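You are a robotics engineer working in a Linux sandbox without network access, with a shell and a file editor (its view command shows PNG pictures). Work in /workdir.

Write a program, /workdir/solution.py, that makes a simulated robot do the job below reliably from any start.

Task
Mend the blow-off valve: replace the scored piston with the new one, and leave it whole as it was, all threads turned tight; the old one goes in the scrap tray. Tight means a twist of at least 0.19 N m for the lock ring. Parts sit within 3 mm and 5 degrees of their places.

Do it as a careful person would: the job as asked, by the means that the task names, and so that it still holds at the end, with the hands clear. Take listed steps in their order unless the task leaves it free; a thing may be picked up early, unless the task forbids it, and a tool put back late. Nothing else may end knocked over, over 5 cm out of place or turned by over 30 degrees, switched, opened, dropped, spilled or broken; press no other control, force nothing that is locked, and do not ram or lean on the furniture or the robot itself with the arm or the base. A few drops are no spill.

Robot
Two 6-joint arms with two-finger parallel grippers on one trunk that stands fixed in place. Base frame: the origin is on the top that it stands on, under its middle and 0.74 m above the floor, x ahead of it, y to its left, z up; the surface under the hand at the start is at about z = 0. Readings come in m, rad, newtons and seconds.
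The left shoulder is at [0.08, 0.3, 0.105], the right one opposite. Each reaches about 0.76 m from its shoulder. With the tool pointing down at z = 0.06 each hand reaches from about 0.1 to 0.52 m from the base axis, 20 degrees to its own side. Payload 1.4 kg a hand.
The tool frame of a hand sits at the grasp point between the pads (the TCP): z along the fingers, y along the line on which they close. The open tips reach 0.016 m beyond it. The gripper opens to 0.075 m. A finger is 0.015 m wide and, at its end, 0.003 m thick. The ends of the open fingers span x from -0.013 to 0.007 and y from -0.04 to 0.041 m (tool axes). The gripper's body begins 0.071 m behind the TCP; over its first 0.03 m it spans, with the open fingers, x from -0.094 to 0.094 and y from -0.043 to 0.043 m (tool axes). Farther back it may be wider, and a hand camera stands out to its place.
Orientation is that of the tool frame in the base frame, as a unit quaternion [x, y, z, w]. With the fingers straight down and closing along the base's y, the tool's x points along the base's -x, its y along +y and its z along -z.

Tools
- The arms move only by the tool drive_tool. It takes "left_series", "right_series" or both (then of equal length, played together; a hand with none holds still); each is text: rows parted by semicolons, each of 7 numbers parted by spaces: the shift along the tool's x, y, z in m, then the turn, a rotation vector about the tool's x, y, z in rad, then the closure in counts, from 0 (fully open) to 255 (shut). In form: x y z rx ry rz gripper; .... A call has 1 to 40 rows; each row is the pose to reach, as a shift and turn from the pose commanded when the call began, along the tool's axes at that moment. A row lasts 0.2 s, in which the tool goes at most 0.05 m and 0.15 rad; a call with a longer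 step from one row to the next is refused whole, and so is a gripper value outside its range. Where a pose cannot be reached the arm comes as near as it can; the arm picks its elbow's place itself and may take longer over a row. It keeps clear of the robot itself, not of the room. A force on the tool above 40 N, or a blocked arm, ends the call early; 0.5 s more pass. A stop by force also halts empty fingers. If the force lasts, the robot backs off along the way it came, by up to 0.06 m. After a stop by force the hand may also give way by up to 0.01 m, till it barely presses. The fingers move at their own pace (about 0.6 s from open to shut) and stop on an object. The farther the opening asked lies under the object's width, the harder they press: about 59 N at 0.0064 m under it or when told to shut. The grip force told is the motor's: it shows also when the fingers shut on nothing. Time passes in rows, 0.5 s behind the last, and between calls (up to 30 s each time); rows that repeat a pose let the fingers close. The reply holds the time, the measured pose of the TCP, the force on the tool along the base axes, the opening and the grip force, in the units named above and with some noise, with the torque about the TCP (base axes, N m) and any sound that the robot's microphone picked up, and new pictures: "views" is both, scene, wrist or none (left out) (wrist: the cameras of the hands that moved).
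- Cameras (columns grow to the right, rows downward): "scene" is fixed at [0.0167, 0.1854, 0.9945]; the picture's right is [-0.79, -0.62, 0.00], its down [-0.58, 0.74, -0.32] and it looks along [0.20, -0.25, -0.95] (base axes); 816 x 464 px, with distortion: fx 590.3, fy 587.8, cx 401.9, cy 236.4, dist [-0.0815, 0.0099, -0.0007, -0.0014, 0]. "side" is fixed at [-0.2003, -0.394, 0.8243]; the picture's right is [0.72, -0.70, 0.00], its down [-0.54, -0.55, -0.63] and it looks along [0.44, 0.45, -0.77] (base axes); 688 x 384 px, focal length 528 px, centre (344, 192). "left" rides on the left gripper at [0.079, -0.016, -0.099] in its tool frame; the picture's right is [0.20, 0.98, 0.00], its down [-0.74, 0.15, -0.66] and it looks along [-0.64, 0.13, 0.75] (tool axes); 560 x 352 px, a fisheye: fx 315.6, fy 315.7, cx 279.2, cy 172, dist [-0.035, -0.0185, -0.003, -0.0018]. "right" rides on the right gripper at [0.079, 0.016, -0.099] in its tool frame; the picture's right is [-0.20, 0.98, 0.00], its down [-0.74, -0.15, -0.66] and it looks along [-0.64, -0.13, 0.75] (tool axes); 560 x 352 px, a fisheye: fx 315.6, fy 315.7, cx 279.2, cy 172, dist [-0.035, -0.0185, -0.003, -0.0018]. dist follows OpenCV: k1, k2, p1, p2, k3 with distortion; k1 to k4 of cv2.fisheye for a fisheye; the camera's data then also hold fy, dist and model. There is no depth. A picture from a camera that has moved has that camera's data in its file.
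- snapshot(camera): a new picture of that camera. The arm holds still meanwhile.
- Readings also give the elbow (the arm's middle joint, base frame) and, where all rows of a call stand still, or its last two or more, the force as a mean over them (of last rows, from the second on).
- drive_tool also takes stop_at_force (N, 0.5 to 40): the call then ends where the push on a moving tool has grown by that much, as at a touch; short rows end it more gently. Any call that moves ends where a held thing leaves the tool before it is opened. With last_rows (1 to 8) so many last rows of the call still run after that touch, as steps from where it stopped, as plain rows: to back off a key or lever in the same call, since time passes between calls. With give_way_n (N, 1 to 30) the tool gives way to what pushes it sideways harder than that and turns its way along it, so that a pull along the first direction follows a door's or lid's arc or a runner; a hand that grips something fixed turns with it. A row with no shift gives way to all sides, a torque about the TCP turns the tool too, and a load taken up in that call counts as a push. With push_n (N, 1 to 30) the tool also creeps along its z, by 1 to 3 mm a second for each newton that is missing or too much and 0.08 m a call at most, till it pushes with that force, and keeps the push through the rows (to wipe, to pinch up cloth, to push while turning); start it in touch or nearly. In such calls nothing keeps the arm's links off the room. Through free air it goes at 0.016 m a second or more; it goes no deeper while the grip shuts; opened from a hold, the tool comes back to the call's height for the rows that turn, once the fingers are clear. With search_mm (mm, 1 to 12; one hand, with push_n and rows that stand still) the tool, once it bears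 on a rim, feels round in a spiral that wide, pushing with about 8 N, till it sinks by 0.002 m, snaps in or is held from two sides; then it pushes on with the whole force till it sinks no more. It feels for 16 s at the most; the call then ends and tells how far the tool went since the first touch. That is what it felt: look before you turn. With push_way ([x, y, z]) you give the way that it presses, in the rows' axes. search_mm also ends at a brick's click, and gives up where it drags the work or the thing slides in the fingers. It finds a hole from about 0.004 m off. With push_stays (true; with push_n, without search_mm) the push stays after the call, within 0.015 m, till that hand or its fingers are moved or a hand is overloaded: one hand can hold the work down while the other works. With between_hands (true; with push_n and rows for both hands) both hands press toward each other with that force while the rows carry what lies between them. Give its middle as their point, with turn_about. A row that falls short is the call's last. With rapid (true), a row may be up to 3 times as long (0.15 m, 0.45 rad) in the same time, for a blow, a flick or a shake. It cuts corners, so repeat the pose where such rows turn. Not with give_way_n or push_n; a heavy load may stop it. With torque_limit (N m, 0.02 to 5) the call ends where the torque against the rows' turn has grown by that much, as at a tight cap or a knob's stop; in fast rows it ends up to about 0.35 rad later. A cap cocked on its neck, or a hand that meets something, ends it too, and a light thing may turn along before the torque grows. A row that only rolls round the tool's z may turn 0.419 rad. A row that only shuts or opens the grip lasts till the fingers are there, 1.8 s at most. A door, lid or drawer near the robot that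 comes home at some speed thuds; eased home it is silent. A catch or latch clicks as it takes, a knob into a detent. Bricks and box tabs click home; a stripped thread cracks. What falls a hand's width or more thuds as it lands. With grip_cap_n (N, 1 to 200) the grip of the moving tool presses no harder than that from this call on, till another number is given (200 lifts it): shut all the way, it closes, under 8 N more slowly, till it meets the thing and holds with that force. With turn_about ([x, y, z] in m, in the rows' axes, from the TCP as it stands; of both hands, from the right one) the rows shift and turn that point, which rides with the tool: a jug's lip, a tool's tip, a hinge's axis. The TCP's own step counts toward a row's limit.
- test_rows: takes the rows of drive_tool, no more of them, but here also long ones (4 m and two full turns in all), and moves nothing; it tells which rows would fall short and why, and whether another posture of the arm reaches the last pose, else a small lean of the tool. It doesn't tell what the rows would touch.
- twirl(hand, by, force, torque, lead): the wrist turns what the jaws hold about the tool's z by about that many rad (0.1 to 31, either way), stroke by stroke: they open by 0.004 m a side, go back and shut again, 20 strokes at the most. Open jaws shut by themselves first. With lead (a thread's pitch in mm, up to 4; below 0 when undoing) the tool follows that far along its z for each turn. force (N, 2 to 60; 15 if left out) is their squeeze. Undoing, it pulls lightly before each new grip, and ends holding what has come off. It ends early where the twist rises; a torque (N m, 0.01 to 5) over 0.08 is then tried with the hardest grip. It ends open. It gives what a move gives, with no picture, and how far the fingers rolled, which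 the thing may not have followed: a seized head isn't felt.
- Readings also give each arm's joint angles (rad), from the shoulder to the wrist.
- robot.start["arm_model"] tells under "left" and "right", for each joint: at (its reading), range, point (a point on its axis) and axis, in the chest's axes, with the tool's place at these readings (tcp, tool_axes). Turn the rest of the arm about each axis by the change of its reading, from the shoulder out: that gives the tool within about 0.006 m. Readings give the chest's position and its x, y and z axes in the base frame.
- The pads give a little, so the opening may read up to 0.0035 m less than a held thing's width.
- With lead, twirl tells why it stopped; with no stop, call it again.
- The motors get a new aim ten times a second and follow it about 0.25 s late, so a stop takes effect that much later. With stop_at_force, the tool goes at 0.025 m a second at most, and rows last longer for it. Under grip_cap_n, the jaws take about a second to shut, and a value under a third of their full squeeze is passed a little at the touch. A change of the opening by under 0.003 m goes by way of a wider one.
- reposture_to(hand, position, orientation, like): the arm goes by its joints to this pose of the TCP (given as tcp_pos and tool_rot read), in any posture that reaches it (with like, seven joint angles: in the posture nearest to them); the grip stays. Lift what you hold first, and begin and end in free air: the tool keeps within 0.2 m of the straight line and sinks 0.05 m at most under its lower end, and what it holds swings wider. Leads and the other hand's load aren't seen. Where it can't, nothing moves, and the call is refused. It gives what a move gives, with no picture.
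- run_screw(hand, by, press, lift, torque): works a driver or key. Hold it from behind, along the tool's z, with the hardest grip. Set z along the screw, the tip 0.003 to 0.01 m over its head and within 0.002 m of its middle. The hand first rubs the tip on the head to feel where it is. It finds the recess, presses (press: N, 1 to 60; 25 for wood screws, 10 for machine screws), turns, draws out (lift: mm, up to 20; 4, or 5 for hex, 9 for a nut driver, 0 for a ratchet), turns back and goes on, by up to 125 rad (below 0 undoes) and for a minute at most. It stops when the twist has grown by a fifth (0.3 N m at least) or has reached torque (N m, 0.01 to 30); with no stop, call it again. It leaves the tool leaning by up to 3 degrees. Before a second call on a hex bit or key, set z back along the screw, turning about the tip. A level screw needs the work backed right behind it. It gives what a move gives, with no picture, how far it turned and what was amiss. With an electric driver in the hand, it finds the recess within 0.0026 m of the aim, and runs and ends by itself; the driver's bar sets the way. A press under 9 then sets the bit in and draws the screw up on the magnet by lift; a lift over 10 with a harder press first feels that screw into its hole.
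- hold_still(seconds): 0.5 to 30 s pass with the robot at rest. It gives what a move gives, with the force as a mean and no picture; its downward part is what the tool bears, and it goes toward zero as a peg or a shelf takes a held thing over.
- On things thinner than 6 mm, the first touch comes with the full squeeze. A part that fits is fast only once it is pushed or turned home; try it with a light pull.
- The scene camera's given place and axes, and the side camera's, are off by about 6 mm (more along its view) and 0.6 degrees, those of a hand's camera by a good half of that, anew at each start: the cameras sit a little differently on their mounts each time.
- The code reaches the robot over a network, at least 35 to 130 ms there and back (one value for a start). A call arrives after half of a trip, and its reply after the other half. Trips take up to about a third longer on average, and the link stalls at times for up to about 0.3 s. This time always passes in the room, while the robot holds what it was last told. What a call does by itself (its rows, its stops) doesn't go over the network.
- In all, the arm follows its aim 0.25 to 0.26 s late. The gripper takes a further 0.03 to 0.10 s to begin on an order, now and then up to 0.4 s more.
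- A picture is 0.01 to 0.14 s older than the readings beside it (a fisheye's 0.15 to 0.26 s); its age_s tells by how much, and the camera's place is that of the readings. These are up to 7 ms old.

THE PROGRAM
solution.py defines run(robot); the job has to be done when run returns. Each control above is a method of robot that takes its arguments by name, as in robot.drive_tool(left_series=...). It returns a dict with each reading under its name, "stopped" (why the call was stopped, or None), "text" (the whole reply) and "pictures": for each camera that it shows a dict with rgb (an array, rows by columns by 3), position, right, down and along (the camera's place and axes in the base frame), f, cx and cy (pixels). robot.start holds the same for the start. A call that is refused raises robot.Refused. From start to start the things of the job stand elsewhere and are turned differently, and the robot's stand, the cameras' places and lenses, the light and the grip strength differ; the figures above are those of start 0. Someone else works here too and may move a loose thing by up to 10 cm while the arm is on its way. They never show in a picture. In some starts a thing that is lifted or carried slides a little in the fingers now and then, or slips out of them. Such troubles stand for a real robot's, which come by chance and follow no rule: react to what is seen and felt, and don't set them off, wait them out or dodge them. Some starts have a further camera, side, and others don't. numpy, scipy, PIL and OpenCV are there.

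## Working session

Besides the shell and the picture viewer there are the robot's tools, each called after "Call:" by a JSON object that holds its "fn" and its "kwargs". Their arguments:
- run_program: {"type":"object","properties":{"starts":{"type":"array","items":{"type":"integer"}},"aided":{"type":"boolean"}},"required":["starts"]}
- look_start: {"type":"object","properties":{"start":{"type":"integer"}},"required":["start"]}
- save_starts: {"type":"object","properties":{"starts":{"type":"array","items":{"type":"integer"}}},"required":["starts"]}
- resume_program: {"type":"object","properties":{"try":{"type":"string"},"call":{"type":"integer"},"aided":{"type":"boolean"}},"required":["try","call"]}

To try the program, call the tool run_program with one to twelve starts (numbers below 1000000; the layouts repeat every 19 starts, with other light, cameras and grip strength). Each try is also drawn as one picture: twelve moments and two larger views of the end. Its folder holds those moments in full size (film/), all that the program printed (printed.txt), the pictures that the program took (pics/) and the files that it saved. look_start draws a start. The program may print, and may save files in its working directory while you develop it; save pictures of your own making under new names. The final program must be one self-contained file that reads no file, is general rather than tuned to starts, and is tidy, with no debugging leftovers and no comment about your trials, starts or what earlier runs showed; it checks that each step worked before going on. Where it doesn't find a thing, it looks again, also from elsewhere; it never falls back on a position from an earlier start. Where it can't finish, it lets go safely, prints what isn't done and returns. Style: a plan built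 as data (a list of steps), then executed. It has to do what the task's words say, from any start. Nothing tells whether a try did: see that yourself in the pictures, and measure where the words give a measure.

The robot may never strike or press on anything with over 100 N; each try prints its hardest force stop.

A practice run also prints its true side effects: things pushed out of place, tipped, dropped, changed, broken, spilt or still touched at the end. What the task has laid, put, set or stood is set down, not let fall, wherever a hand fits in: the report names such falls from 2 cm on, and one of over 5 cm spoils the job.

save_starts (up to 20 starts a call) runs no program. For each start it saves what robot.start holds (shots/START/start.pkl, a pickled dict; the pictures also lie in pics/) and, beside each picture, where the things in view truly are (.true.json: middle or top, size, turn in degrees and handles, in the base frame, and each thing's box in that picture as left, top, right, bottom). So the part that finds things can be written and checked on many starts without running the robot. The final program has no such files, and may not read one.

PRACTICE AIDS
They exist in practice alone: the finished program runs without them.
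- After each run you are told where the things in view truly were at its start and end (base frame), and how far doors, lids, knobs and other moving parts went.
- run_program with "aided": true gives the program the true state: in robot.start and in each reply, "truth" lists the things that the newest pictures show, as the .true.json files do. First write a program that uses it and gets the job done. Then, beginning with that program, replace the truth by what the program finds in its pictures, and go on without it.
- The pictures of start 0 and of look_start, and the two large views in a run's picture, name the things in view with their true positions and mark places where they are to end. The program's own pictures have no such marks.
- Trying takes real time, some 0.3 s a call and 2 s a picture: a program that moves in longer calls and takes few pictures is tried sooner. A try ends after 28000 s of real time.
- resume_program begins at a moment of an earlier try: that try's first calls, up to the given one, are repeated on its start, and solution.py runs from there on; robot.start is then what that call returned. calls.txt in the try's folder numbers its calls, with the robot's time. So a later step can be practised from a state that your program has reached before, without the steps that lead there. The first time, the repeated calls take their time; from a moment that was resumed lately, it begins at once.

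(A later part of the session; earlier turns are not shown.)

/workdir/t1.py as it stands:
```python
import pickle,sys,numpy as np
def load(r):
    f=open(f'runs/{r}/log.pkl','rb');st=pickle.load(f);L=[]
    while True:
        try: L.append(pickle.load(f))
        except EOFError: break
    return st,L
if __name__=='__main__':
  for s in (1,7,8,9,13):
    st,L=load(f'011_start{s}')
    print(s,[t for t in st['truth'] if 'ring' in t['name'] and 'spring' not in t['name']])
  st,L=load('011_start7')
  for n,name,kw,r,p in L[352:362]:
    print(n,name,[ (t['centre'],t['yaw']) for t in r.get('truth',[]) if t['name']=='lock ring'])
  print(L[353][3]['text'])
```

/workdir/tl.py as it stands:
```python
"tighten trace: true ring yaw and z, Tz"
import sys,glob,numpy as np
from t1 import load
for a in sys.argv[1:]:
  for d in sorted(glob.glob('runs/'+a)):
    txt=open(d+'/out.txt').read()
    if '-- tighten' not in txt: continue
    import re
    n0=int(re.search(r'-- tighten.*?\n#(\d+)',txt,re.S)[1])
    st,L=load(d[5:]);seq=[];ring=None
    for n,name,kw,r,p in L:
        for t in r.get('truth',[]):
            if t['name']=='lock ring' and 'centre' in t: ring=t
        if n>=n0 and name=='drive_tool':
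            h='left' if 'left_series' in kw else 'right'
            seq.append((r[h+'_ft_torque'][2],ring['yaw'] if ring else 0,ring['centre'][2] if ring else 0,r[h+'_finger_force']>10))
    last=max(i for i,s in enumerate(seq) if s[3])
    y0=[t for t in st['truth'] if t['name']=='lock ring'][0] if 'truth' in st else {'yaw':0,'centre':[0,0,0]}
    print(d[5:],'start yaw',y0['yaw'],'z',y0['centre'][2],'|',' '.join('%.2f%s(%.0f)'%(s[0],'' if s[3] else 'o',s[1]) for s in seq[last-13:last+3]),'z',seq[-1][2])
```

Call:
{"fn": "run_program", "kwargs": {"starts": [14,15,16,17,29,30,25,37,19,20,22,24], "aided": true}}

```text
start 14: the program ran to its end; ended at 719 s after 452 calls; force stops 0; side effects: none; picture: runs/016_start14/film.png
truly, at the start (base frame, m): new piston middle [0.182, 0.112, 0.027], turned -13.0 degrees; valve dome middle [0.265, -0.02, 0.088], turned -90.0 degrees; lock ring middle [0.265, -0.02, 0.062], turned -90.0 degrees; scrap top [0.25, -0.21, 0.004], turned -90.0 degrees; leaflet middle [0.498, -0.154, 0.133], turned -80.0 degrees; scrap tray middle [0.25, -0.21, 0.015], turned -90.0 degrees; sealed tub middle [0.68, 0.53, 0.025], turned -104.0 degrees; aerosol can middle [0.68, -0.58, 0.098], turned -76.0 degrees
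truly, at the end (base frame, m): new piston middle [0.265, -0.02, 0.057], turned -14.0 degrees; piston spring middle [0.265, -0.02, 0.072], turned -107.0 degrees; spring seat middle [0.265, -0.02, 0.093], turned -88.0 degrees; valve dome middle [0.265, -0.021, 0.088], turned -109.0 degrees; lock ring middle [0.265, -0.02, 0.062], turned -133.0 degrees; scored piston middle [0.252, -0.206, 0.031], turned -117.0 degrees; scrap top [0.25, -0.21, 0.004], turned -90.0 degrees; scrap tray middle [0.25, -0.21, 0.015], turned -90.0 degrees
put_on (new piston): the new piston does not stand where it should

start 15: the program ran to its end; ended at 647 s after 416 calls; force stops 0; side effects: none; picture: runs/016_start15/film.png
truly, at the start (base frame, m): new piston middle [0.158, 0.195, 0.027], turned 27.0 degrees; valve dome middle [0.215, 0.08, 0.088], turned -90.0 degrees; lock ring middle [0.215, 0.08, 0.062], turned -90.0 degrees; scrap top [0.2, -0.11, 0.004], turned -90.0 degrees; leaflet middle [0.478, 0.054, 0.133], turned -106.0 degrees; scrap tray middle [0.2, -0.11, 0.015], turned -90.0 degrees; aerosol can middle [0.63, -0.48, 0.098], turned -76.0 degrees; sealed tub middle [0.63, 0.63, 0.025], turned -104.0 degrees
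truly, at the end (base frame, m): new piston middle [0.215, 0.08, 0.057], turned -15.0 degrees; valve dome middle [0.215, 0.081, 0.088], turned -90.0 degrees; lock ring middle [0.215, 0.08, 0.062], turned -132.0 degrees; scored piston middle [0.202, -0.105, 0.031], turned -54.0 degrees; scrap top [0.2, -0.11, 0.004], turned -90.0 degrees; scrap tray middle [0.2, -0.11, 0.015], turned -90.0 degrees

start 16: the program ran to its end; ended at 780 s after 464 calls; force stops 0; side effects: none; picture: runs/016_start16/film.png
truly, at the start (base frame, m): new piston middle [0.333, 0.179, 0.027], turned -119.0 degrees; valve dome middle [0.315, -0.07, 0.088], turned -90.0 degrees; lock ring middle [0.315, -0.07, 0.062], turned -90.0 degrees; scrap top [0.3, -0.26, 0.004], turned -90.0 degrees; scrap tray middle [0.3, -0.26, 0.015], turned -90.0 degrees; leaflet middle [0.56, -0.151, 0.133], turned -101.0 degrees; sealed tub middle [0.73, 0.48, 0.025], turned -104.0 degrees
truly, at the end (base frame, m): new piston middle [0.315, -0.07, 0.057], turned 107.0 degrees; piston spring middle [0.315, -0.07, 0.072], turned 104.0 degrees; spring seat middle [0.314, -0.07, 0.093], turned -108.0 degrees; valve dome middle [0.315, -0.07, 0.088], turned -90.0 degrees; lock ring middle [0.315, -0.07, 0.062], turned -110.0 degrees; scored piston middle [0.301, -0.258, 0.031], turned -121.0 degrees; scrap top [0.3, -0.26, 0.004], turned -90.0 degrees; scrap tray middle [0.3, -0.26, 0.015], turned -90.0 degrees

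start 17: the program ran to its end; ended at 682 s after 411 calls; force stops 0; side effects: none; picture: runs/016_start17/film.png
truly, at the start (base frame, m): new piston middle [0.22, 0.021, 0.027], turned -80.0 degrees; valve dome middle [0.315, 0.08, 0.088], turned -90.0 degrees; lock ring middle [0.315, 0.08, 0.062], turned -90.0 degrees; scrap top [0.3, -0.11, 0.004], turned -90.0 degrees; scrap tray middle [0.3, -0.11, 0.015], turned -90.0 degrees; leaflet middle [0.58, 0.058, 0.133], turned -93.0 degrees; aerosol can middle [0.73, -0.48, 0.098], turned -76.0 degrees
truly, at the end (base frame, m): new piston middle [0.315, 0.08, 0.057], turned -59.0 degrees; valve dome middle [0.315, 0.081, 0.088], turned -89.0 degrees; lock ring middle [0.315, 0.08, 0.062], turned -130.0 degrees; scored piston middle [0.302, -0.106, 0.031], turned -23.0 degrees; scrap top [0.3, -0.11, 0.004], turned -90.0 degrees

start 29: the program ran to its end; ended at 658 s after 413 calls; force stops 0; side effects: none; picture: runs/016_start29/film.png
truly, at the start (base frame, m): new piston middle [0.14, 0.243, 0.027], turned 153.0 degrees; valve dome middle [0.315, 0.08, 0.088], turned -90.0 degrees; lock ring middle [0.315, 0.08, 0.062], turned -90.0 degrees; scrap top [0.3, -0.11, 0.004], turned -90.0 degrees; scrap tray middle [0.3, -0.11, 0.015], turned -90.0 degrees; leaflet middle [0.544, 0.092, 0.133], turned -95.0 degrees; aerosol can middle [0.73, -0.48, 0.098], turned -76.0 degrees
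truly, at the end (base frame, m): new piston middle [0.315, 0.08, 0.057], turned 116.0 degrees; valve dome middle [0.315, 0.08, 0.088], turned -91.0 degrees; lock ring middle [0.315, 0.08, 0.062], turned -138.0 degrees; scored piston middle [0.302, -0.108, 0.031], turned 148.0 degrees; scrap top [0.3, -0.11, 0.004], turned -90.0 degrees

start 30: the program ran to its end; ended at 729 s after 446 calls; force stops 0; side effects: none; picture: runs/016_start30/film.png
truly, at the start (base frame, m): new piston middle [0.12, 0.151, 0.027], turned -87.0 degrees; valve dome middle [0.315, 0.08, 0.088], turned -90.0 degrees; lock ring middle [0.315, 0.08, 0.062], turned -90.0 degrees; scrap top [0.3, -0.11, 0.004], turned -90.0 degrees; leaflet middle [0.556, 0.156, 0.133], turned -94.0 degrees; scrap tray middle [0.3, -0.11, 0.015], turned -90.0 degrees; aerosol can middle [0.73, -0.48, 0.098], turned -76.0 degrees
truly, at the end (base frame, m): new piston middle [0.315, 0.08, 0.057], turned -81.0 degrees; valve dome middle [0.314, 0.08, 0.088], turned -91.0 degrees; lock ring middle [0.315, 0.08, 0.062], turned -136.0 degrees; scored piston middle [0.301, -0.108, 0.031], turned -7.0 degrees; scrap top [0.3, -0.11, 0.004], turned -90.0 degrees

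start 25: the program ran to its end; ended at 676 s after 407 calls; force stops 0; side effects: none; picture: runs/016_start25/film.png
truly, at the start (base frame, m): new piston middle [0.149, 0.136, 0.027], turned -44.0 degrees; valve dome middle [0.215, 0.03, 0.088], turned -90.0 degrees; lock ring middle [0.215, 0.03, 0.062], turned -90.0 degrees; scrap top [0.2, -0.16, 0.004], turned -90.0 degrees; scrap tray middle [0.2, -0.16, 0.015], turned -90.0 degrees; leaflet middle [0.494, 0.047, 0.133], turned -91.0 degrees; aerosol can middle [0.63, -0.53, 0.098], turned -76.0 degrees; sealed tub middle [0.63, 0.58, 0.025], turned -104.0 degrees
truly, at the end (base frame, m): new piston middle [0.215, 0.03, 0.057], turned -43.0 degrees; valve dome middle [0.215, 0.03, 0.088], turned -72.0 degrees; lock ring middle [0.215, 0.03, 0.062], turned -139.0 degrees; scored piston middle [0.199, -0.16, 0.031], turned 154.0 degrees; scrap top [0.2, -0.16, 0.004], turned -90.0 degrees; scrap tray middle [0.2, -0.16, 0.015], turned -90.0 degrees

start 37: the program ran to its end; ended at 694 s after 427 calls; force stops 0; side effects: none; picture: runs/016_start37/film.png
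truly, at the start (base frame, m): new piston middle [0.261, 0.246, 0.027], turned 80.0 degrees; valve dome middle [0.215, 0.13, 0.088], turned -90.0 degrees; lock ring middle [0.215, 0.13, 0.062], turned -90.0 degrees; scrap top [0.2, -0.06, 0.004], turned -90.0 degrees; leaflet middle [0.461, 0.195, 0.133], turned -80.0 degrees; aerosol can middle [0.63, -0.43, 0.098], turned -76.0 degrees; scrap tray middle [0.2, -0.06, 0.015], turned -90.0 degrees
truly, at the end (base frame, m): new piston middle [0.215, 0.13, 0.057], turned 49.0 degrees; valve dome middle [0.215, 0.13, 0.088], turned -86.0 degrees; lock ring middle [0.215, 0.13, 0.062], turned -143.0 degrees; scored piston middle [0.202, -0.057, 0.031], turned -108.0 degrees; scrap top [0.2, -0.06, 0.004], turned -90.0 degrees

start 19: the program ran to its end; ended at 722 s after 444 calls; force stops 0; side effects: none; picture: runs/016_start19/film.png
truly, at the start (base frame, m): new piston middle [0.289, 0.124, 0.027], turned 101.0 degrees; valve dome middle [0.215, -0.02, 0.088], turned -90.0 degrees; lock ring middle [0.215, -0.02, 0.062], turned -90.0 degrees; scrap top [0.2, -0.21, 0.004], turned -90.0 degrees; scrap tray middle [0.2, -0.21, 0.015], turned -90.0 degrees; leaflet middle [0.487, -0.004, 0.133], turned -99.0 degrees; sealed tub middle [0.63, 0.53, 0.025], turned -104.0 degrees; aerosol can middle [0.63, -0.58, 0.098], turned -76.0 degrees
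truly, at the end (base frame, m): new piston middle [0.215, -0.02, 0.057], turned -2.0 degrees; valve dome middle [0.215, -0.021, 0.088], turned -88.0 degrees; lock ring middle [0.215, -0.02, 0.062], turned -158.0 degrees; scored piston middle [0.202, -0.204, 0.031], turned -116.0 degrees; scrap top [0.2, -0.21, 0.004], turned -90.0 degrees; scrap tray middle [0.2, -0.21, 0.015], turned -90.0 degrees
screw_on (lock ring): the lock ring does not stand where it should

start 20: the program ran to its end; ended at 467 s after 249 calls; force stops 0; side effects: none; picture: runs/016_start20/film.png
truly, at the start (base frame, m): new piston middle [0.161, 0.202, 0.027], turned 36.0 degrees; valve dome middle [0.165, 0.08, 0.088], turned -90.0 degrees; lock ring middle [0.165, 0.08, 0.062], turned -90.0 degrees; scrap top [0.15, -0.11, 0.004], turned -90.0 degrees; leaflet middle [0.405, 0.095, 0.133], turned -95.0 degrees; aerosol can middle [0.58, -0.48, 0.098], turned -76.0 degrees; scrap tray middle [0.15, -0.11, 0.015], turned -90.0 degrees; sealed tub middle [0.58, 0.63, 0.025], turned -104.0 degrees
truly, at the end (base frame, m): new piston middle [0.165, 0.08, 0.057], turned -20.0 degrees; piston spring middle [0.165, 0.08, 0.072], turned -92.0 degrees; spring seat middle [0.28, 0.228, 0.008], turned -109.0 degrees; valve dome middle [0.233, 0.355, 0.031], turned -4.0 degrees; lock ring middle [0.234, 0.253, 0.01], turned -86.0 degrees; scored piston middle [0.155, -0.11, 0.031], turned -69.0 degrees; scrap top [0.15, -0.11, 0.004], turned -90.0 degrees; leaflet middle [0.405, 0.095, 0.133], turned -95.0 degrees; scrap tray middle [0.15, -0.11, 0.015], turned -90.0 degrees; aerosol can middle [0.58, -0.48, 0.098], turned -76.0 degrees
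put_on (spring seat): the spring seat does not stand where it should
put_on (spring seat): the left hand fell short
put_on (spring seat): the left hand fell short
put_on (spring seat): the left hand fell short
put_on (spring seat): the left hand fell short
put_on (spring seat): the left hand fell short
in carry_out
    raise Trouble(f"{ATTEMPTS} attempts failed")
<run_path>.Trouble: 6 attempts failed

start 22: the program ran to its end; ended at 727 s after 436 calls; force stops 0; side effects: none; picture: runs/016_start22/film.png
truly, at the start (base frame, m): new piston middle [0.3, 0.238, 0.027], turned -85.0 degrees; valve dome middle [0.315, 0.03, 0.088], turned -90.0 degrees; lock ring middle [0.315, 0.03, 0.062], turned -90.0 degrees; scrap top [0.3, -0.16, 0.004], turned -90.0 degrees; scrap tray middle [0.3, -0.16, 0.015], turned -90.0 degrees; leaflet middle [0.529, 0.032, 0.133], turned -94.0 degrees; aerosol can middle [0.73, -0.53, 0.098], turned -76.0 degrees; sealed tub middle [0.73, 0.58, 0.025], turned -104.0 degrees
truly, at the end (base frame, m): new piston middle [0.315, 0.03, 0.057], turned -117.0 degrees; valve dome middle [0.315, 0.031, 0.088], turned -90.0 degrees; lock ring middle [0.315, 0.03, 0.062], turned -159.0 degrees; scored piston middle [0.3, -0.16, 0.031], turned 176.0 degrees; scrap top [0.3, -0.16, 0.004], turned -90.0 degrees; scrap tray middle [0.3, -0.16, 0.015], turned -90.0 degrees

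start 24: the program ran to its end; ended at 698 s after 420 calls; force stops 0; side effects: none; picture: runs/016_start24/film.png
truly, at the start (base frame, m): new piston middle [0.143, 0.118, 0.027], turned -168.0 degrees; valve dome middle [0.265, 0.13, 0.088], turned -90.0 degrees; lock ring middle [0.265, 0.13, 0.062], turned -90.0 degrees; scrap top [0.25, -0.06, 0.004], turned -90.0 degrees; leaflet middle [0.531, 0.139, 0.133], turned -88.0 degrees; scrap tray middle [0.25, -0.06, 0.015], turned -90.0 degrees; aerosol can middle [0.68, -0.43, 0.098], turned -76.0 degrees
truly, at the end (base frame, m): new piston middle [0.265, 0.13, 0.057], turned -143.0 degrees; valve dome middle [0.265, 0.13, 0.088], turned -72.0 degrees; lock ring middle [0.265, 0.13, 0.062], turned -134.0 degrees; scored piston middle [0.253, -0.056, 0.031], turned -110.0 degrees; scrap top [0.25, -0.06, 0.004], turned -90.0 degrees
put_on (spring): the spring does not stand where it should
```

```bash
cd /workdir; python3 ev.py '016_*' | grep -v "in hand" | cut -c1-220; python3 tl.py '016_*' | cut -c1-260; grep -n -A75 "== 8 put_on" runs/016_start20/out.txt | grep -v "colour\|   fit" | cut -c1-260
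```

```text
   016_start14 164 165 t302 MOVED new piston [0.182, 0.112, 0.027] 0 -> [0.242, 0.106, 0.027] 0 | tcp [0.1472, 0.5233, 0.1538] [0.214, 0.0802, 0.1096]
   016_start15 149 150 t283 DROP scored piston [0.217, 0.076, 0.094] 1 -> [0.205, -0.108, 0.061] 2 | tcp [0.1854, -0.1336, 0.0931] [0.1471, -0.5232, 0.1556]
   016_start15 151 152 t285 MOVED scored piston [0.205, -0.108, 0.061] 2 -> [0.204, -0.106, 0.032] 2 | tcp [0.1837, -0.1325, 0.0627] [0.1472, -0.5232, 0.1556]
   016_start19 288 289 t484 MOVED lock ring [0.329, -0.264, 0.01] 0 -> [0.367, -0.3, 0.01] 0 | tcp [0.1469, 0.5235, 0.1548] [0.3276, -0.2637, 0.041]
   016_start20 163 164 t303 DROP scored piston [0.156, -0.111, 0.066] 1 -> [0.156, -0.112, 0.038] 1 | tcp [0.1371, -0.14, 0.0695] [0.1469, -0.5244, 0.1562]
   016_start20 164 165 t305 MOVED scored piston [0.156, -0.112, 0.038] 1 -> [0.155, -0.11, 0.031] 1 | tcp [0.1356, -0.1379, 0.0617] [0.147, -0.5244, 0.1562]
   016_start20 230 231 t393 MOVED spring seat [0.266, 0.179, 0.008] 0 -> [0.28, 0.228, 0.008] 0 | tcp [0.2625, 0.1642, 0.0422] [0.1469, -0.5244, 0.1562]
   016_start24 199 200 t362 MOVED piston spring [0.371, 0.171, 0.016] 0 -> [0.365, 0.116, 0.016] 0 | tcp [0.3709, 0.1667, 0.0553] [0.1468, -0.5238, 0.1551]
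   016_start29 152 153 t292 DROP scored piston [0.297, -0.11, 0.035] 3 -> [0.302, -0.108, 0.031] 0 | tcp [0.2911, -0.1227, 0.066] [0.1467, -0.5235, 0.1549]
016_start14 start yaw -90.0 z 0.062 | -0.07o(-11) 0.01o(-11) -0.03(-12) 0.02(-26) 0.09(-43) 0.10(-58) 0.09(-75) 0.03(-91) 0.09(-107) 0.27(-122) 0.39(-125) 0.37(-129) 0.55(-133) 0.92(-133) 0.08o(-133) -0.02o(-133) z 0.062
016_start15 start yaw -90.0 z 0.062 | 0.01o(-10) -0.08o(-10) 0.07(-10) 0.13(-25) 0.06(-40) 0.07(-57) 0.08(-73) 0.07(-89) 0.12(-105) 0.29(-119) 0.44(-123) 0.36(-126) 0.39(-131) 0.79(-132) 0.08o(-132) -0.02o(-132) z 0.062
016_start16 start yaw -90.0 z 0.062 | 0.03(14) 0.07o(14) -0.09o(14) -0.01o(14) -0.02(14) 0.07(0) 0.12(-16) 0.07(-32) 0.05(-48) 0.02(-64) 0.02(-80) 0.20(-95) 0.29(-108) 0.64(-111) 0.06o(-110) 0.01o(-110) z 0.062
016_start17 start yaw -90.0 z 0.062 | -0.09o(4) 0.05o(4) 0.02(4) 0.04(-11) 0.06(-27) 0.07(-42) 0.08(-58) 0.04(-74) 0.07(-90) 0.13(-106) 0.28(-120) 0.39(-123) 0.42(-127) 0.60(-130) 0.09o(-130) 0.02o(-130) z 0.062
016_start19 start yaw -90.0 z 0.062 | -0.03(-29) 0.10(-45) 0.10(-60) 0.12(-76) 0.07(-93) 0.10(-108) 0.10(-124) 0.23(-140) 0.22(-143) 0.24(-146) 0.30(-150) 0.40(-154) 0.38(-157) 0.76(-158) 0.13o(-158) 0.01o(-158) z 0.062
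016_start22 start yaw -90.0 z 0.062 | 0.01o(-29) -0.02o(-29) 0.02o(-29) 0.01(-29) 0.10(-44) 0.08(-60) 0.05(-76) 0.07(-92) 0.07(-107) 0.03(-123) 0.22(-138) 0.30(-152) 0.39(-156) 0.57(-159) 0.09o(-159) 0.00o(-159) z 0.062
016_start24 start yaw -90.0 z 0.062 | -0.01o(-7) 0.02(-6) 0.10(-21) 0.09(-37) 0.12(-53) 0.08(-69) 0.13(-86) 0.07(-102) 0.23(-117) 0.33(-120) 0.38(-124) 0.37(-128) 0.41(-132) 0.77(-134) 0.07o(-134) -0.01o(-134) z 0.062
016_start25 start yaw -90.0 z 0.062 | -0.02o(-17) -0.05o(-17) -0.04(-17) 0.07(-31) 0.09(-48) 0.05(-63) 0.01(-80) 0.06(-96) 0.05(-112) 0.35(-126) 0.38(-129) 0.39(-133) 0.38(-137) 0.67(-139) 0.05o(-139) -0.11o(-139) z 0.062
016_start29 start yaw -90.0 z 0.062 | -0.02o(-18) 0.01o(-18) -0.04o(-18) -0.01(-18) 0.13(-32) 0.07(-49) 0.12(-65) 0.13(-81) 0.07(-96) 0.10(-112) 0.26(-127) 0.44(-131) 0.45(-134) 0.58(-138) 0.07o(-138) -0.02o(-138) z 0.062
016_start30 start yaw -90.0 z 0.062 | -0.09o(-16) -0.01o(-16) -0.01(-16) 0.07(-31) 0.14(-47) 0.07(-63) 0.07(-79) 0.12(-95) 0.09(-110) 0.29(-125) 0.32(-129) 0.37(-133) 0.51(-136) 0.77(-136) 0.07o(-136) -0.02o(-136) z 0.062
016_start37 start yaw -90.0 z 0.062 | 0.03o(-23) 0.03o(-23) 0.02(-23) 0.06(-38) 0.10(-54) 0.01(-70) 0.12(-86) 0.10(-102) 0.12(-118) 0.25(-133) 0.34(-136) 0.34(-140) 0.40(-144) 0.82(-144) 0.08o(-143) -0.01o(-143) z 0.062
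470:== 8 put_on spring seat real 750 cpu 22
471-      stance l spring seat [158.9  85.7  -0. ] r 236 score 1.00 roll 0.0 lean 0.00
472-      stance l spring seat [261.5 186.3  -1.6] r 231 score 0.82 roll -0.9 lean 0.00
473-      stance r spring seat [158.9  85.7  -0. ] r 398 score 0.85 roll 1.5 lean 0.00
474-      stance r spring seat [261.5 186.3  -1.6] r 526 score -1.00 roll 0.0 lean 0.00
475-      stance l spring seat [261.5 186.3  -1.6] r 231 score 0.82 roll -0.9 lean 0.00
476--- pick_up spring seat left
477-      stance l spring seat [261.5 186.3  -1.6] r 231 score 0.82 roll -0.9 lean 0.00
478-#227 16 t388 l [100.3 116.2 109.2] tilt [-0.  -0.1] roll -55 F [-0.9, 0.4, -0.7] Tz -0.04 w 46.5 0.2
479-#228 1 t389 l [100.5 116.5 109.2] tilt [-0.  -0.1] roll -55 F [-0.5, 0.5, 0.2] Tz 0.02 w 49.5 0.0
482-      found spring seat [261.  186.8  -2.4]
483-      truth spring seat [266 179   8] y-106 t0
484-#230 2 t390 l [100.6 116.6 109.1] tilt [-0.  -0.1] roll -55 F [-1.6, -0.4, -0.4] Tz 0.0 w 49.5 0.0
485-#231 12 t393 l [101.7 101.9  36.4] tilt [0.  0.1] roll -52 F [-0.4, -0.3, -0.7] Tz 0.01 w 49.5 0.0
488-      found spring seat None
489-      truth spring seat [280 228   8] y-109 t0
490-!! put_on (spring seat): the spring seat does not stand where it should
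491--- recover spring seat
492--- free_hand
493--- locate spring seat
494--- park
495-#233 40 t402 l [ -0.9 434.4 155.4] tilt [-0.3 -0.1] roll -2 F [1.5, 0.8, -1.7] Tz -0.03 w 49.5 0.1
496-#234 7 t404 l [-12.8 438.5 155.9] tilt [-0.1  0.1] roll -0 F [0.0, 0.4, -0.3] Tz -0.04 w 49.5 0.0
503-      found spring seat [273.9 233.1  -0.3]
504-      truth spring seat [280 228   8] y-109 t0
505-      stance l spring seat [158.9  85.7  -0. ] r 236 score 1.00 roll 0.0 lean 0.00
506-      stance l spring seat [273.9 233.1  -0.3] r 224 score -0.15 roll -0.9 lean 0.00
507-      stance r spring seat [158.9  85.7  -0. ] r 398 score 0.85 roll 1.5 lean 0.00
508-      stance r spring seat [273.9 233.1  -0.3] r 575 score -1.00 roll 0.0 lean 0.00
509-      stance l spring seat [273.9 233.1  -0.3] r 224 score -0.15 roll -0.9 lean 0.00
510-      stance l spring seat [273.9 233.1  -0.3] r 224 score 0.61 roll -0.3 lean 0.55
511-      stance r spring seat [273.9 233.1  -0.3] r 575 score -0.51 roll -0.6 lean 0.55
512--- pick_up spring seat left
513--- park
514-      stance l spring seat [273.9 233.1  -0.3] r 224 score 0.61 roll -0.3 lean 0.55
515-   # 236 drive_tool TEXT ["left hand out of reach, approached as far as the arm can: row 24 (row 24: the arm would meet the robot's body; short by 0.012 m and 0.122 rad)"]
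516-!! put_on (spring seat): the left hand fell short
517--- recover spring seat
518--- free_hand
519--- locate spring seat
520--- park
521-#237 27 t418 l [-10.6 433.9 154.3] tilt [ 0.2 -0.1] roll 0 F [0.2, -1.1, -0.5] Tz -0.04 w 49.5 0.1
522-#238 6 t419 l [-11.  438.  154.7] tilt [0.3 0.1] roll 0 F [-1.8, -0.5, 0.2] Tz 0.01 w 49.5 0.1
529-      found spring seat [273.9 233.1  -0.3]
530-      truth spring seat [280 228   8] y-109 t0
531-      stance l spring seat [158.9  85.7  -0. ] r 236 score 1.00 roll 0.0 lean 0.00
532-      stance l spring seat [273.9 233.1  -0.3] r 224 score -0.15 roll -0.9 lean 0.00
533-      stance r spring seat [158.9  85.7  -0. ] r 398 score 0.85 roll 1.5 lean 0.00
534-      stance r spring seat [273.9 233.1  -0.3] r 575 score -1.00 roll 0.0 lean 0.00
535-      stance l spring seat [273.9 233.1  -0.3] r 224 score -0.15 roll -0.9 lean 0.00
536-      stance l spring seat [273.9 233.1  -0.3] r 224 score 0.61 roll -0.3 lean 0.55
537-      stance r spring seat [273.9 233.1  -0.3] r 575 score -0.51 roll -0.6 lean 0.55
538--- pick_up spring seat left
539--- park
540-      stance l spring seat [273.9 233.1  -0.3] r 224 score 0.61 roll -0.3 lean 0.55
541-   # 240 drive_tool TEXT ["left hand out of reach, approached as far as the arm can: row 24 (row 24: the arm would meet the robot's body; short by 0.012 m and 0.122 rad)"]
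542-!! put_on (spring seat): the left hand fell short
543--- recover spring seat
544--- free_hand
545--- locate spring seat
```

```bash
cd /workdir && for s in 29 15; do sed -n '/== 5 scrap/,/== 6/p' runs/016_start$s/out.txt | sed -n '/-- set_down/,$p' | cut -c1-190; done; grep -c "" runs/016_*/out.txt | head -3; python3 ev.py '016_*' | grep "in hand" | awk '{print}' | cut -c1-170 | head -60
```

```text
-- set_down
      stance l scored piston [ 291.5 -112.6    4. ] r 473 score 0.82 roll -1.8 lean -0.04
#148 36 t285 l [ -20.3 -189.1   86.7] tilt [1.7 0.9] roll -103 F [-4.1, 10.6, -5.3] Tz 0.0 w 10.9 35.6 part [ -18.4 -187.6   38.7]
      truth scored piston [ 296 -108   59] y148 t3
      fit scored piston 0.74 [-1.9 -0.8  2.4 -0.3 -0.2 -0. ] at [ 0.5 -0.5 48.3]
      hold [ 0.5 -0.5 48.3] lean 2.4
      fit ? 0.83 [-0.3 -3.9 -1.4 -0.2 -0.5 -0.4] at [ 291.2 -116.5   -1.4]
#150 5 t287 l [ -19.7 -189.9   59.5] tilt [2.  1.1] roll -103 F [1.4, -5.4, 2.0] Tz -0.02 w 10.9 35.9 part [ -17.6 -188.4   11.2]
-- touch_down
#151 8 t289 l [ -20.4 -189.6   58.6] tilt [2.6 0.7] roll -103 F [-5.1, 12.9, -2.0] Tz -0.06 w 10.9 35.7 part [ -17.8 -188.5   10.4]
#152 2 t290 l [ -18.6 -190.5   63.3] tilt [2.6 0.7] roll -103 F [-1.7, 3.6, -2.1] Tz 0.01 w 10.9 35.5 part [ -16.  -189.4   15.1]
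-- release
#153 1 t292 l [ -18.  -192.2   65. ] tilt [2.7 0.3] roll -103 F [-1.6, 2.8, -0.5] Tz -0.04 w 33.0 0.2
#154 5 t293 l [ -16.5 -193.8  104.5] tilt [ 3.7 -1.5] roll -103 F [2.2, -4.4, 0.9] Tz 0.01 w 33.0 0.1
      fit scored piston 0.64 [ 4.3  1.3 -4.   0.1  0.9  0. ] at [ 296.6 -112.1   11.1]
      colour scored piston 0.91 0.06
      found scored piston [ 296.6 -112.1   11.1]
      truth scored piston [ 302 -108   31] y148 t0
      fit ? 0.80 [ 1.1 -2.3 -1.3 -0.3 -0.8 -0.3] at [ 292.6 -114.9   -1.3]
kept 155 
== 6 put_on new piston real 614 cpu 16
-- set_down
      stance l scored piston [ 207.9 -111.2    4. ] r 437 score 0.91 roll 0.9 lean -0.05
#150 24 t283 l [  -8.9 -189.7   87. ] tilt [-2.4 -0.5] roll 51 F [-1.0, 0.0, -1.3] Tz -0.04 w 11.1 33.4 part [ -11.1 -190.3   40.4]
      truth scored piston [ 205 -108   61] y-54 t2
      fit scored piston 0.82 [-2.4 -0.6  2.2 -0.4 -0.8  0. ] at [-0.1 -0.3 47.3]
      hold [-0.1 -0.3 47.3] lean 2.7
      fit ? 0.74 [-1.6 -4.4 -2.1 -0.6 -0.4  1.3] at [ 206.3 -115.6   -2.1]
#152 5 t285 l [ -10.7 -188.2   57.1] tilt [-2.7  0.5] roll 51 F [1.1, -4.1, 1.6] Tz -0.01 w 11.1 33.8 part [ -13.  -188.1    9.8]
-- touch_down
#153 8 t287 l [ -11.4 -187.8   56.2] tilt [-2.6 -0.1] roll 51 F [0.8, -2.2, 3.0] Tz -0.02 w 11.1 33.0 part [ -13.5 -188.2    9. ]
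#154 2 t288 l [ -11.3 -187.2   58.8] tilt [-2.7  0.1] roll 51 F [-1.5, 3.4, -1.5] Tz -0.03 w 11.1 33.3 part [ -13.5 -187.5   11.5]
-- release
#155 1 t289 l [ -10.6 -189.2   59. ] tilt [-2.6 -0.1] roll 51 F [0.7, -2.2, 0.1] Tz 0.0 w 32.9 0.0
#156 5 t291 l [ -10.4 -189.2  100.2] tilt [-1.8 -2.3] roll 51 F [-1.2, 2.9, -1.7] Tz 0.02 w 32.9 0.1
      fit scored piston 0.76 [-0.6 -0.9 -1.8 -0.7 -0.5  0. ] at [ 206.1 -110.4    9.7]
      colour scored piston 0.80 0.00
      found scored piston [ 206.1 -110.4    9.7]
      truth scored piston [ 202 -105   31] y-54 t0
      fit ? 0.81 [-2.5 -3.9 -0.1 -0.4  0.8  0.1] at [ 205.5 -115.1   -0.1]
kept 157 
== 6 put_on new piston real 614 cpu 16
runs/016_start14/out.txt:856
runs/016_start15/out.txt:799
runs/016_start16/out.txt:878
   016_start14 81 t171 in hand lock ring (array([-22.2,  -3.8,  10.7]), 1) -> [-22.6  -3.6   8.2] 4 z 0.137
   016_start14 83 t178 in hand lock ring (array([-22.6,  -3.6,   8.2]), 4) -> [ 6.8 23.9 10.6] 0 z 0.049
   016_start14 98 t200 in hand valve dome (array([-19.2,  12.8,   5.6]), 0) -> [-19.7  12.7   4.7] 5 z 0.14
   016_start14 100 t206 in hand valve dome (array([-19.7,  12.7,   4.7]), 5) -> [-15.5  22.9   8.3] 1 z 0.071
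   016_start14 122 t232 in hand spring seat (array([-25.1,  -6.5,  10.8]), 1) -> [-18.6  18.   13.3] 2 z 0.047
   016_start14 284 t483 in hand valve dome (array([-16.1,  22.8,   4.3]), 0) -> [-14.1  17.3   1.5] 7 z 0.147
   016_start14 288 t488 in hand valve dome (array([-14.5,  18.4,   1.9]), 5) -> [-14.1  17.2   3.3] 1 z 0.1
   016_start14 310 t517 in hand lock ring (array([ 5.9, 23.2, 10.3]), 0) -> [-7.5 19.7  9. ] 8 z 0.146
   016_start14 316 t524 in hand lock ring (array([-8.5, 20.3,  9.9]), 6) -> [-8.9 19.  11.6] 0 z 0.105
   016_start15 33 t72 in hand lock ring (array([28.7, -6.6, 11.9]), 0) -> [-20.3  16.3  14.6] 0 z 0.063
   016_start15 57 t126 in hand lock ring (array([30. , -6.3, 12. ]), 0) -> [-20.2  16.7  15.2] 0 z 0.065
   016_start15 73 t162 in hand lock ring (array([31.4, -6.2, 12.5]), 0) -> [-19.4  17.2  15.9] 1 z 0.067
   016_start15 78 t172 in hand lock ring (array([-19.2,  16.2,  15.4]), 1) -> [ 2.1  9.5 12.8] 1 z 0.05
   016_start16 25 t56 in hand lock ring (array([7.8, 2. , 6.3]), 0) -> [-15.9  -5.4   3.5] 0 z 0.063
   016_start16 194 t366 in hand new piston (array([-1.7,  1.2, 23.5]), 0) -> [-1.3 -0.7 23.4] 5 z 0.103
   016_start16 242 t443 in hand piston spring (array([-2.3,  0. , 15.4]), 0) -> [ 0.6 -1.1 13.9] 8 z 0.141
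   016_start16 243 t445 in hand piston spring (array([ 0.6, -1.1, 13.9]), 8) -> [-0.6 -1.7 13.7] 3 z 0.117
   016_start16 286 t516 in hand piston spring (array([-13.9,   2.8,  37. ]), 0) -> [-12.6   3.7  31.2] 0 z 0.072
   016_start16 303 t541 in hand valve dome (array([-6.1,  6.8, -1.4]), 0) -> [-3.5  9.3 -1.6] 4 z 0.148
   016_start16 329 t577 in hand lock ring (array([-15.5,   7.5,   8.2]), 0) -> [-6.1  8.4  7.7] 6 z 0.145
   016_start17 101 t214 in hand valve dome (array([2. , 5.6, 4.1]), 0) -> [-0.1  2.7  1.4] 1 z 0.076
   016_start17 156 t303 in hand scored piston (array([ 3.6,  6.8, 26.1]), 1) -> [-9.3  8.  30.8] 3 z 0.06
   016_start17 234 t417 in hand piston spring (array([ 2.5,  6.5, 40.6]), 0) -> [ 3.1  7.1 32.7] 0 z 0.072
   016_start17 253 t444 in hand valve dome (array([ 0.3,  3.9, -1.1]), 0) -> [2.7 6.6 1.6] 0 z 0.148
   016_start19 21 t47 in hand lock ring (array([-0.5,  3.8, 13.3]), 0) -> [-3.4 -1.2 10. ] 0 z 0.063
   016_start19 41 t87 in hand lock ring (array([-0.6,  3.9, 12.3]), 0) -> [-4.1 -1.   8.8] 0 z 0.064
   016_start19 49 t105 in hand lock ring (array([-0.1,  3.6, 12.3]), 0) -> [-1.7 -1.   8.6] 0 z 0.065
   016_start19 67 t143 in hand lock ring (array([-1. ,  3.6, 10.7]), 0) -> [-5.2 -1.   7.1] 0 z 0.066
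   016_start19 77 t162 in hand lock ring (array([-0.7,  3.5, 13.1]), 0) -> [-2.9 -1.2  9.9] 1 z 0.067
   016_start19 82 t177 in hand lock ring (array([-4.3, -1.8,  9.9]), 1) -> [-2.1 -0.7 13.2] 3 z 0.048
   016_start19 119 t235 in hand spring seat (array([-5. ,  3.6, 13. ]), 0) -> [-3.1  1.8  9.9] 0 z 0.05
   016_start19 137 t264 in hand piston spring (array([-5.1,  2.9, 13.7]), 0) -> [-6.2  3.6 16.5] 1 z 0.052
   016_start19 237 t413 in hand spring seat (array([-3.5,  0.9, 10.9]), 0) -> [-5.   3.6 13.5] 1 z 0.111
   016_start19 247 t426 in hand piston spring (array([-6.2,  2.3, 39.9]), 0) -> [-5.2  2.7 33.6] 0 z 0.072
   016_start19 305 t518 in hand lock ring (array([ 0.4, -0.9,  6.3]), 0) -> [-3.3  4.4  9.4] 1 z 0.147
   016_start20 83 t178 in hand lock ring (array([-16.8,  21.3,  14. ]), 1) -> [ 0.6  6.1 10.5] 1 z 0.05
   016_start20 162 t301 in hand scored piston (array([18.2, 23.6, 25.3]), 0) -> [ 8.3 33.9 27.8] 1 z 0.066
   016_start22 166 t331 in hand scored piston (array([-0.9,  3.3, 21.5]), 2) -> [-1.4  2.3 24.7] 2 z 0.063
   016_start22 300 t525 in hand lock ring (array([10.6, 18.9,  9.8]), 0) -> [ 5.8 13.9  9.5] 4 z 0.145
   016_start24 246 t438 in hand piston spring (array([ 4.4, 10.7, 42.2]), 0) -> [ 5.5  9.4 33.9] 0 z 0.072
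   016_start24 264 t465 in hand valve dome (array([12.8, 13.6,  2.7]), 0) -> [ 4.4  9.3 -0.6] 1 z 0.151
   016_start25 29 t66 in hand lock ring (array([ 8.9, -0.6,  8.1]), 0) -> [-9.4  5.  12.1] 0 z 0.063
   016_start25 37 t84 in hand lock ring (array([ 8.3, -0.7,  8.5]), 0) -> [-10.4   4.6  11.4] 0 z 0.064
   016_start25 48 t106 in hand lock ring (array([ 9.7, -0.3,  8.9]), 0) -> [-10.3   5.   12.4] 0 z 0.065
   016_start25 60 t129 in hand lock ring (array([ 9.7, -0.8,  9.2]), 0) -> [-10.    5.1  13.4] 0 z 0.065
   016_start25 68 t147 in hand lock ring (array([ 9. , -1. ,  9.8]), 0) -> [-10.7   5.   13.7] 0 z 0.066
   016_start25 76 t165 in hand lock ring (array([ 8.5, -0.8,  8.6]), 0) -> [-10.2   5.1  13. ] 2 z 0.067
   016_start25 81 t175 in hand lock ring (array([-9.2,  5.1, 13.4]), 1) -> [-2.5  6.7  9.8] 1 z 0.05
   016_start25 232 t415 in hand piston spring (array([ 1.2, 10.7, 38.8]), 0) -> [ 3.4 10.3 32.1] 0 z 0.072
   016_start29 31 t68 in hand lock ring (array([ 9.2, -2.4,  7. ]), 0) -> [-7.7  5.1 10. ] 0 z 0.063
   016_start29 57 t123 in hand lock ring (array([ 8.6, -1.9,  8.3]), 0) -> [-8.1  5.1 11.3] 0 z 0.065
   016_start29 148 t285 in hand scored piston (array([ 3.7,  9.2, 24.6]), 2) -> [ 10.  -10.2  28.3] 3 z 0.059
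   016_start29 233 t401 in hand piston spring (array([ 4.5,  8.9, 37.3]), 0) -> [ 3.8  8.5 30.7] 0 z 0.072
   016_start30 44 t96 in hand lock ring (array([-3.3, -1.7,  9.4]), 0) -> [0.8 1.1 6.8] 0 z 0.064
   016_start30 85 t187 in hand lock ring (array([0.9, 0.5, 5.1]), 1) -> [ 0.  -2.4  8.4] 1 z 0.049
   016_start30 142 t280 in hand piston spring (array([-0. , -1.6, 10.7]), 0) -> [-0.  -2.3 13.5] 0 z 0.055
   016_start30 220 t395 in hand piston spring (array([-0.9, -2.2, 13.6]), 1) -> [-0.9 -1.7 10.6] 1 z 0.118
   016_start30 251 t438 in hand piston spring (array([-2.4, -2.5, 39.9]), 0) -> [-1.  -1.9 30.7] 1 z 0.072
   016_start37 240 t413 in hand piston spring (array([-0.6, -0.9, 40.2]), 0) -> [ 0.8 -1.4 33.2] 0 z 0.072
```

```bash
cd /workdir && ls && wc -l src/*.py && cat mk.sh && cat exp.py && cat src/dev.py
```

```text
D.pkl
a1.py
a2.py
a3.py
a4.py
a5.py
a6.py
a7.py
bundle.py
errm.py
ev.py
exp.py
exp10.py
finger.pkl
finger2.pkl
fingerfit.py
fingerfit2.py
geo.py
jl.py
kin.py
lg.py
lib0.py
mk.sh
mont.py
ov.py
pics
runs
shots
solution.py
src
src_v1
src_v2
start0
sub.py
t1.py
t2.py
t3.py
t4.py
t5.py
t6.py
t7.py
t8.py
t9.py
t_scene.py
tl.py
und.py
v
valvefit.py
vb.py
views.pkl
views2.pkl
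vis.py
  155 src/a_geom.py
  190 src/b_shapes.py
   45 src/c_parts.py
  141 src/c_spot.py
  265 src/d_hand.py
   90 src/dev.py
   72 src/e_room.py
  544 src/f_job.py
 1502 total
cat src/[a-z]_*.py src/dev.py ${1:-exp.py} > solution.py
@guarded
def run(robot):
    play(fresh(robot))
import pickle as _pk, sys as _sys, os as _os, time as _time, traceback as _tb, types as _types
np.set_printoptions(precision=1,suppress=True,linewidth=250)
_out=open('out.txt','w',buffering=1)
_J=[None];_t0=_time.time()
_print=print
def say(*a): _print(*a,file=_out)
def print(*a): _print(*a);say('!!',*a)
_NAMES={'lock ring':'lock ring','dome':'valve dome','spring seat':'spring seat','spring':'piston spring','scored piston':'scored piston','new piston':'new piston'}
class Rec:
    "logs every call"
    def __init__(s,robot): s._r=robot; s.start=robot.start; s.Refused=robot.Refused; s.n=0; s.f=open('log.pkl','wb'); _pk.dump({k:v for k,v in robot.start.items() if k!='pictures'},s.f)
    def __getattr__(s,name):
        def f(**kw):
            s.n+=1
            r=getattr(s._r,name)(**kw); _pk.dump((s.n,name,kw,{k:v for k,v in r.items() if k!='pictures'},{c:{k:v for k,v in p.items() if k!='rgb'} for c,p in r.get('pictures',{}).items()}),s.f); s.f.flush()
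            if r.get('stopped'): say('   #',s.n,name,'STOP',r['stopped'][:110 if 'as much as was asked' not in r['stopped'] else 60])
            x=[l for l in r['text'].split('\n') if not l.startswith(('left','right','chest','time_s','taken','stopped')) or 'out of reach' in l]
            if x and name!='test_rows': say('   #',s.n,name,'TEXT',x)
            return r
        return f
def _v0():
    b=_J[0].bench
    return np.zeros(3) if b.valve is None else b.valve[:3,3]
def show(h,tag=''):
    T=h.T;p=T[:3,3]-_v0();j=_J[0]
    say('#%d'%h.link.robot.n,tag,'t%.0f'%h.link.state['time_s'],h.name[0],p*1000,'tilt',T[:2,2]/DEG,'roll %.0f'%(wrap(yaw_of(T)-h.bearing(T[:3,3]))/DEG),'F',h.reading('wrist_force'),'Tz',h.reading('ft_torque')[2],'w %.1f'%(h.width*1000),h.reading('finger_force'),*(('part',((T@j.hold)[:3,3]-_v0())*1e3) if j.held else ()))
def _reg(): _sys.modules.setdefault(__name__,_types.ModuleType(__name__)).__dict__.update({k:v for k,v in globals().items() if isinstance(v,type)})
_PARTS={k:v for k,v in globals().items() if isinstance(v,Part)}
class _P(_pk.Pickler):
    def persistent_id(s,o): return next((k for k,v in _PARTS.items() if v is o),None)
class _U(_pk.Unpickler):
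    def persistent_load(s,k): return _PARTS[k]
def keep(job,step,tag=''):
    link=job.link;r=link.robot;link.robot=None;st=link.state;link.state={k:(v if k!='pictures' else dict.fromkeys(v)) for k,v in st.items()}
    _reg();_P(open('state_%d.pkl'%r.n,'wb')).dump((job,step));link.robot=r;link.state=st;say('kept',r.n,tag)
def restore(robot,run,n):
    _reg();job,step=_U(open(f'/workdir/runs/{run}/state_{n}.pkl','rb')).load();job.link.robot=Rec(robot);job.link.robot.n=n;_J[0]=job
    for h in job.hands:
        if not hasattr(h,'sag'): h.sag=np.zeros(6);h.chain.low[2]=BENT_ELBOW
    return job,step
def truth(L,name=None):
    d={t['name']:t for t in L.state.get('truth',[]) if 'centre' in t and not any(n in t['name'] for n in ('leaf','tub','aero'))}
    return d.get(_NAMES.get(name,name)) if name else d
def tr(L,*names):
    say('      truth',' | '.join('%s %s y%.0f t%.0f'%(k,(np.array(t['centre'])*1e3).round().astype(int),t['yaw'],t['tilt']) for k,t in truth(L).items() if not names or k in [_NAMES.get(n,n) for n in names]))
def dump_view(view,link,tag,**more):
    d=dict(view.__dict__);d.pop('image');d.update(more);d['truth']=truth(link);_os.makedirs('views',exist_ok=True);_pk.dump(d,open('views/%04d_%s.pkl'%(link.robot.n,tag),'wb'))
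K6=np.array([1e3,1e3,1e3,57.3,57.3,57.3])
def _wrap(owner,name,after=None,before=None):
    f=getattr(owner,name) if owner else globals()[name]
    def g(*a,**k):
        if before: before(*a,**k)
        r=f(*a,**k)
        if after: after(r,*a,**k)
        return r
    if owner: setattr(owner,name,g)
    else: globals()[name]=g
_last={}
def _fit(r,view,shape,expected,*a,**k):
    _last['fit']=r
    if (view.fisheye or shape is not WHOLE) and not (len(a) and len(a[0]) and abs(a[0][4]-0.1)<1e-9 and a[0][0]==0.003):
        nm='valve' if shape is BODY or shape is WHOLE else next((p.name for p in _PARTS.values() if p.shape is shape),'?')
        say('      fit',nm,'%.2f'%r[1],gap(r[0],expected)*K6,'at',r[0][:3,3]*1e3 if nm!='valve' else '')
_wrap(None,'fit_shape',_fit)
_wrap(None,'coloured',lambda r,v,m,p,*a,**k:say('      colour',p.name,'%.2f %.2f'%r))
for _n in 'find_part','find_again': _wrap(None,_n,lambda r,v,p,*a,**k:(say('      found',p.name,None if r is None else r[:3,3]*1e3),tr(_J[0].link,p.name)))
_wrap(Job,'lift_of',lambda r,j,p,v:(say('      lift_of',p.name,r),tr(j.link,p.name)))
_wrap(Job,'check_hold',lambda r,j,v:say('      hold',j.hold[:3,3]*1e3,'lean %.1f'%(np.arctan2(j.hold[0,2],-j.hold[2,2])/DEG)))
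def _look(r,h):
    j=_J[0];dump_view(r,h.link,h.name[0]+'_'+(j.held.name.replace(' ','') if j.held else ''),mount=h.mount,V=j.bench.valve,hold=j.hold if j.held else None,held=j.held.name if j.held else None,stack=[p.name for p in j.bench.stack],width=h.width,loose={p.name:T for p,T in j.bench.loose.items()})
    if j.held: tr(h.link,j.held.name)
_wrap(Hand,'look',_look)
_wrap(Link,'picture',lambda r,L,camera:dump_view(r,L,camera) if camera in('scene','side') else None)
_wrap(Hand,'rows',lambda r,h,poses,**k:show(h,'%d%s'%(len(poses),' '+str(k) if k else '')))
_wrap(Hand,'find_mount',lambda r,h:say('mount',r,h.mount[:3,3]*1e3))
_wrap(Job,'stance',lambda r,j,h,p,pt,*a,**k:say('      stance',h.name[0],p.name,pt*1e3,'r %.0f score %.2f roll %.1f lean %.2f'%(norm(pt[:2]-h.base[:2])*1e3,r.score,wrap(r.yaw-h.bearing(pt)),r.lean)))
for _n in ('train','take_off','lower_in','set_down','pick_up','park','touch_down','release','grip','recover','locate','tighten','free_hand'):
    if hasattr(Job,_n): _wrap(Job,_n,before=lambda j,*a,_n=_n,**k:say('--',_n,*[x.name for x in a if isinstance(x,(Part,Hand))]))
def play(job,first=0,last=99):
    for i,(name,*args) in list(enumerate(PLAN))[first:last]:
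        keep(job,i);say('==',i,name,*[a.name for a in args],'real %.0f cpu %.0f'%(_time.time()-_t0,_time.process_time()))
        carry_out(job,name,*args)
    keep(job,min(last,len(PLAN)));say('== end real %.0f cpu %.0f'%(_time.time()-_t0,_time.process_time()))
def fresh(robot):
    _J[0]=Job(Rec(robot));return _J[0]
def guarded(f):
    def run(robot):
        try: f(robot)
        except Exception: say(_tb.format_exc());print(_tb.format_exc()[-100:])
    return run
```

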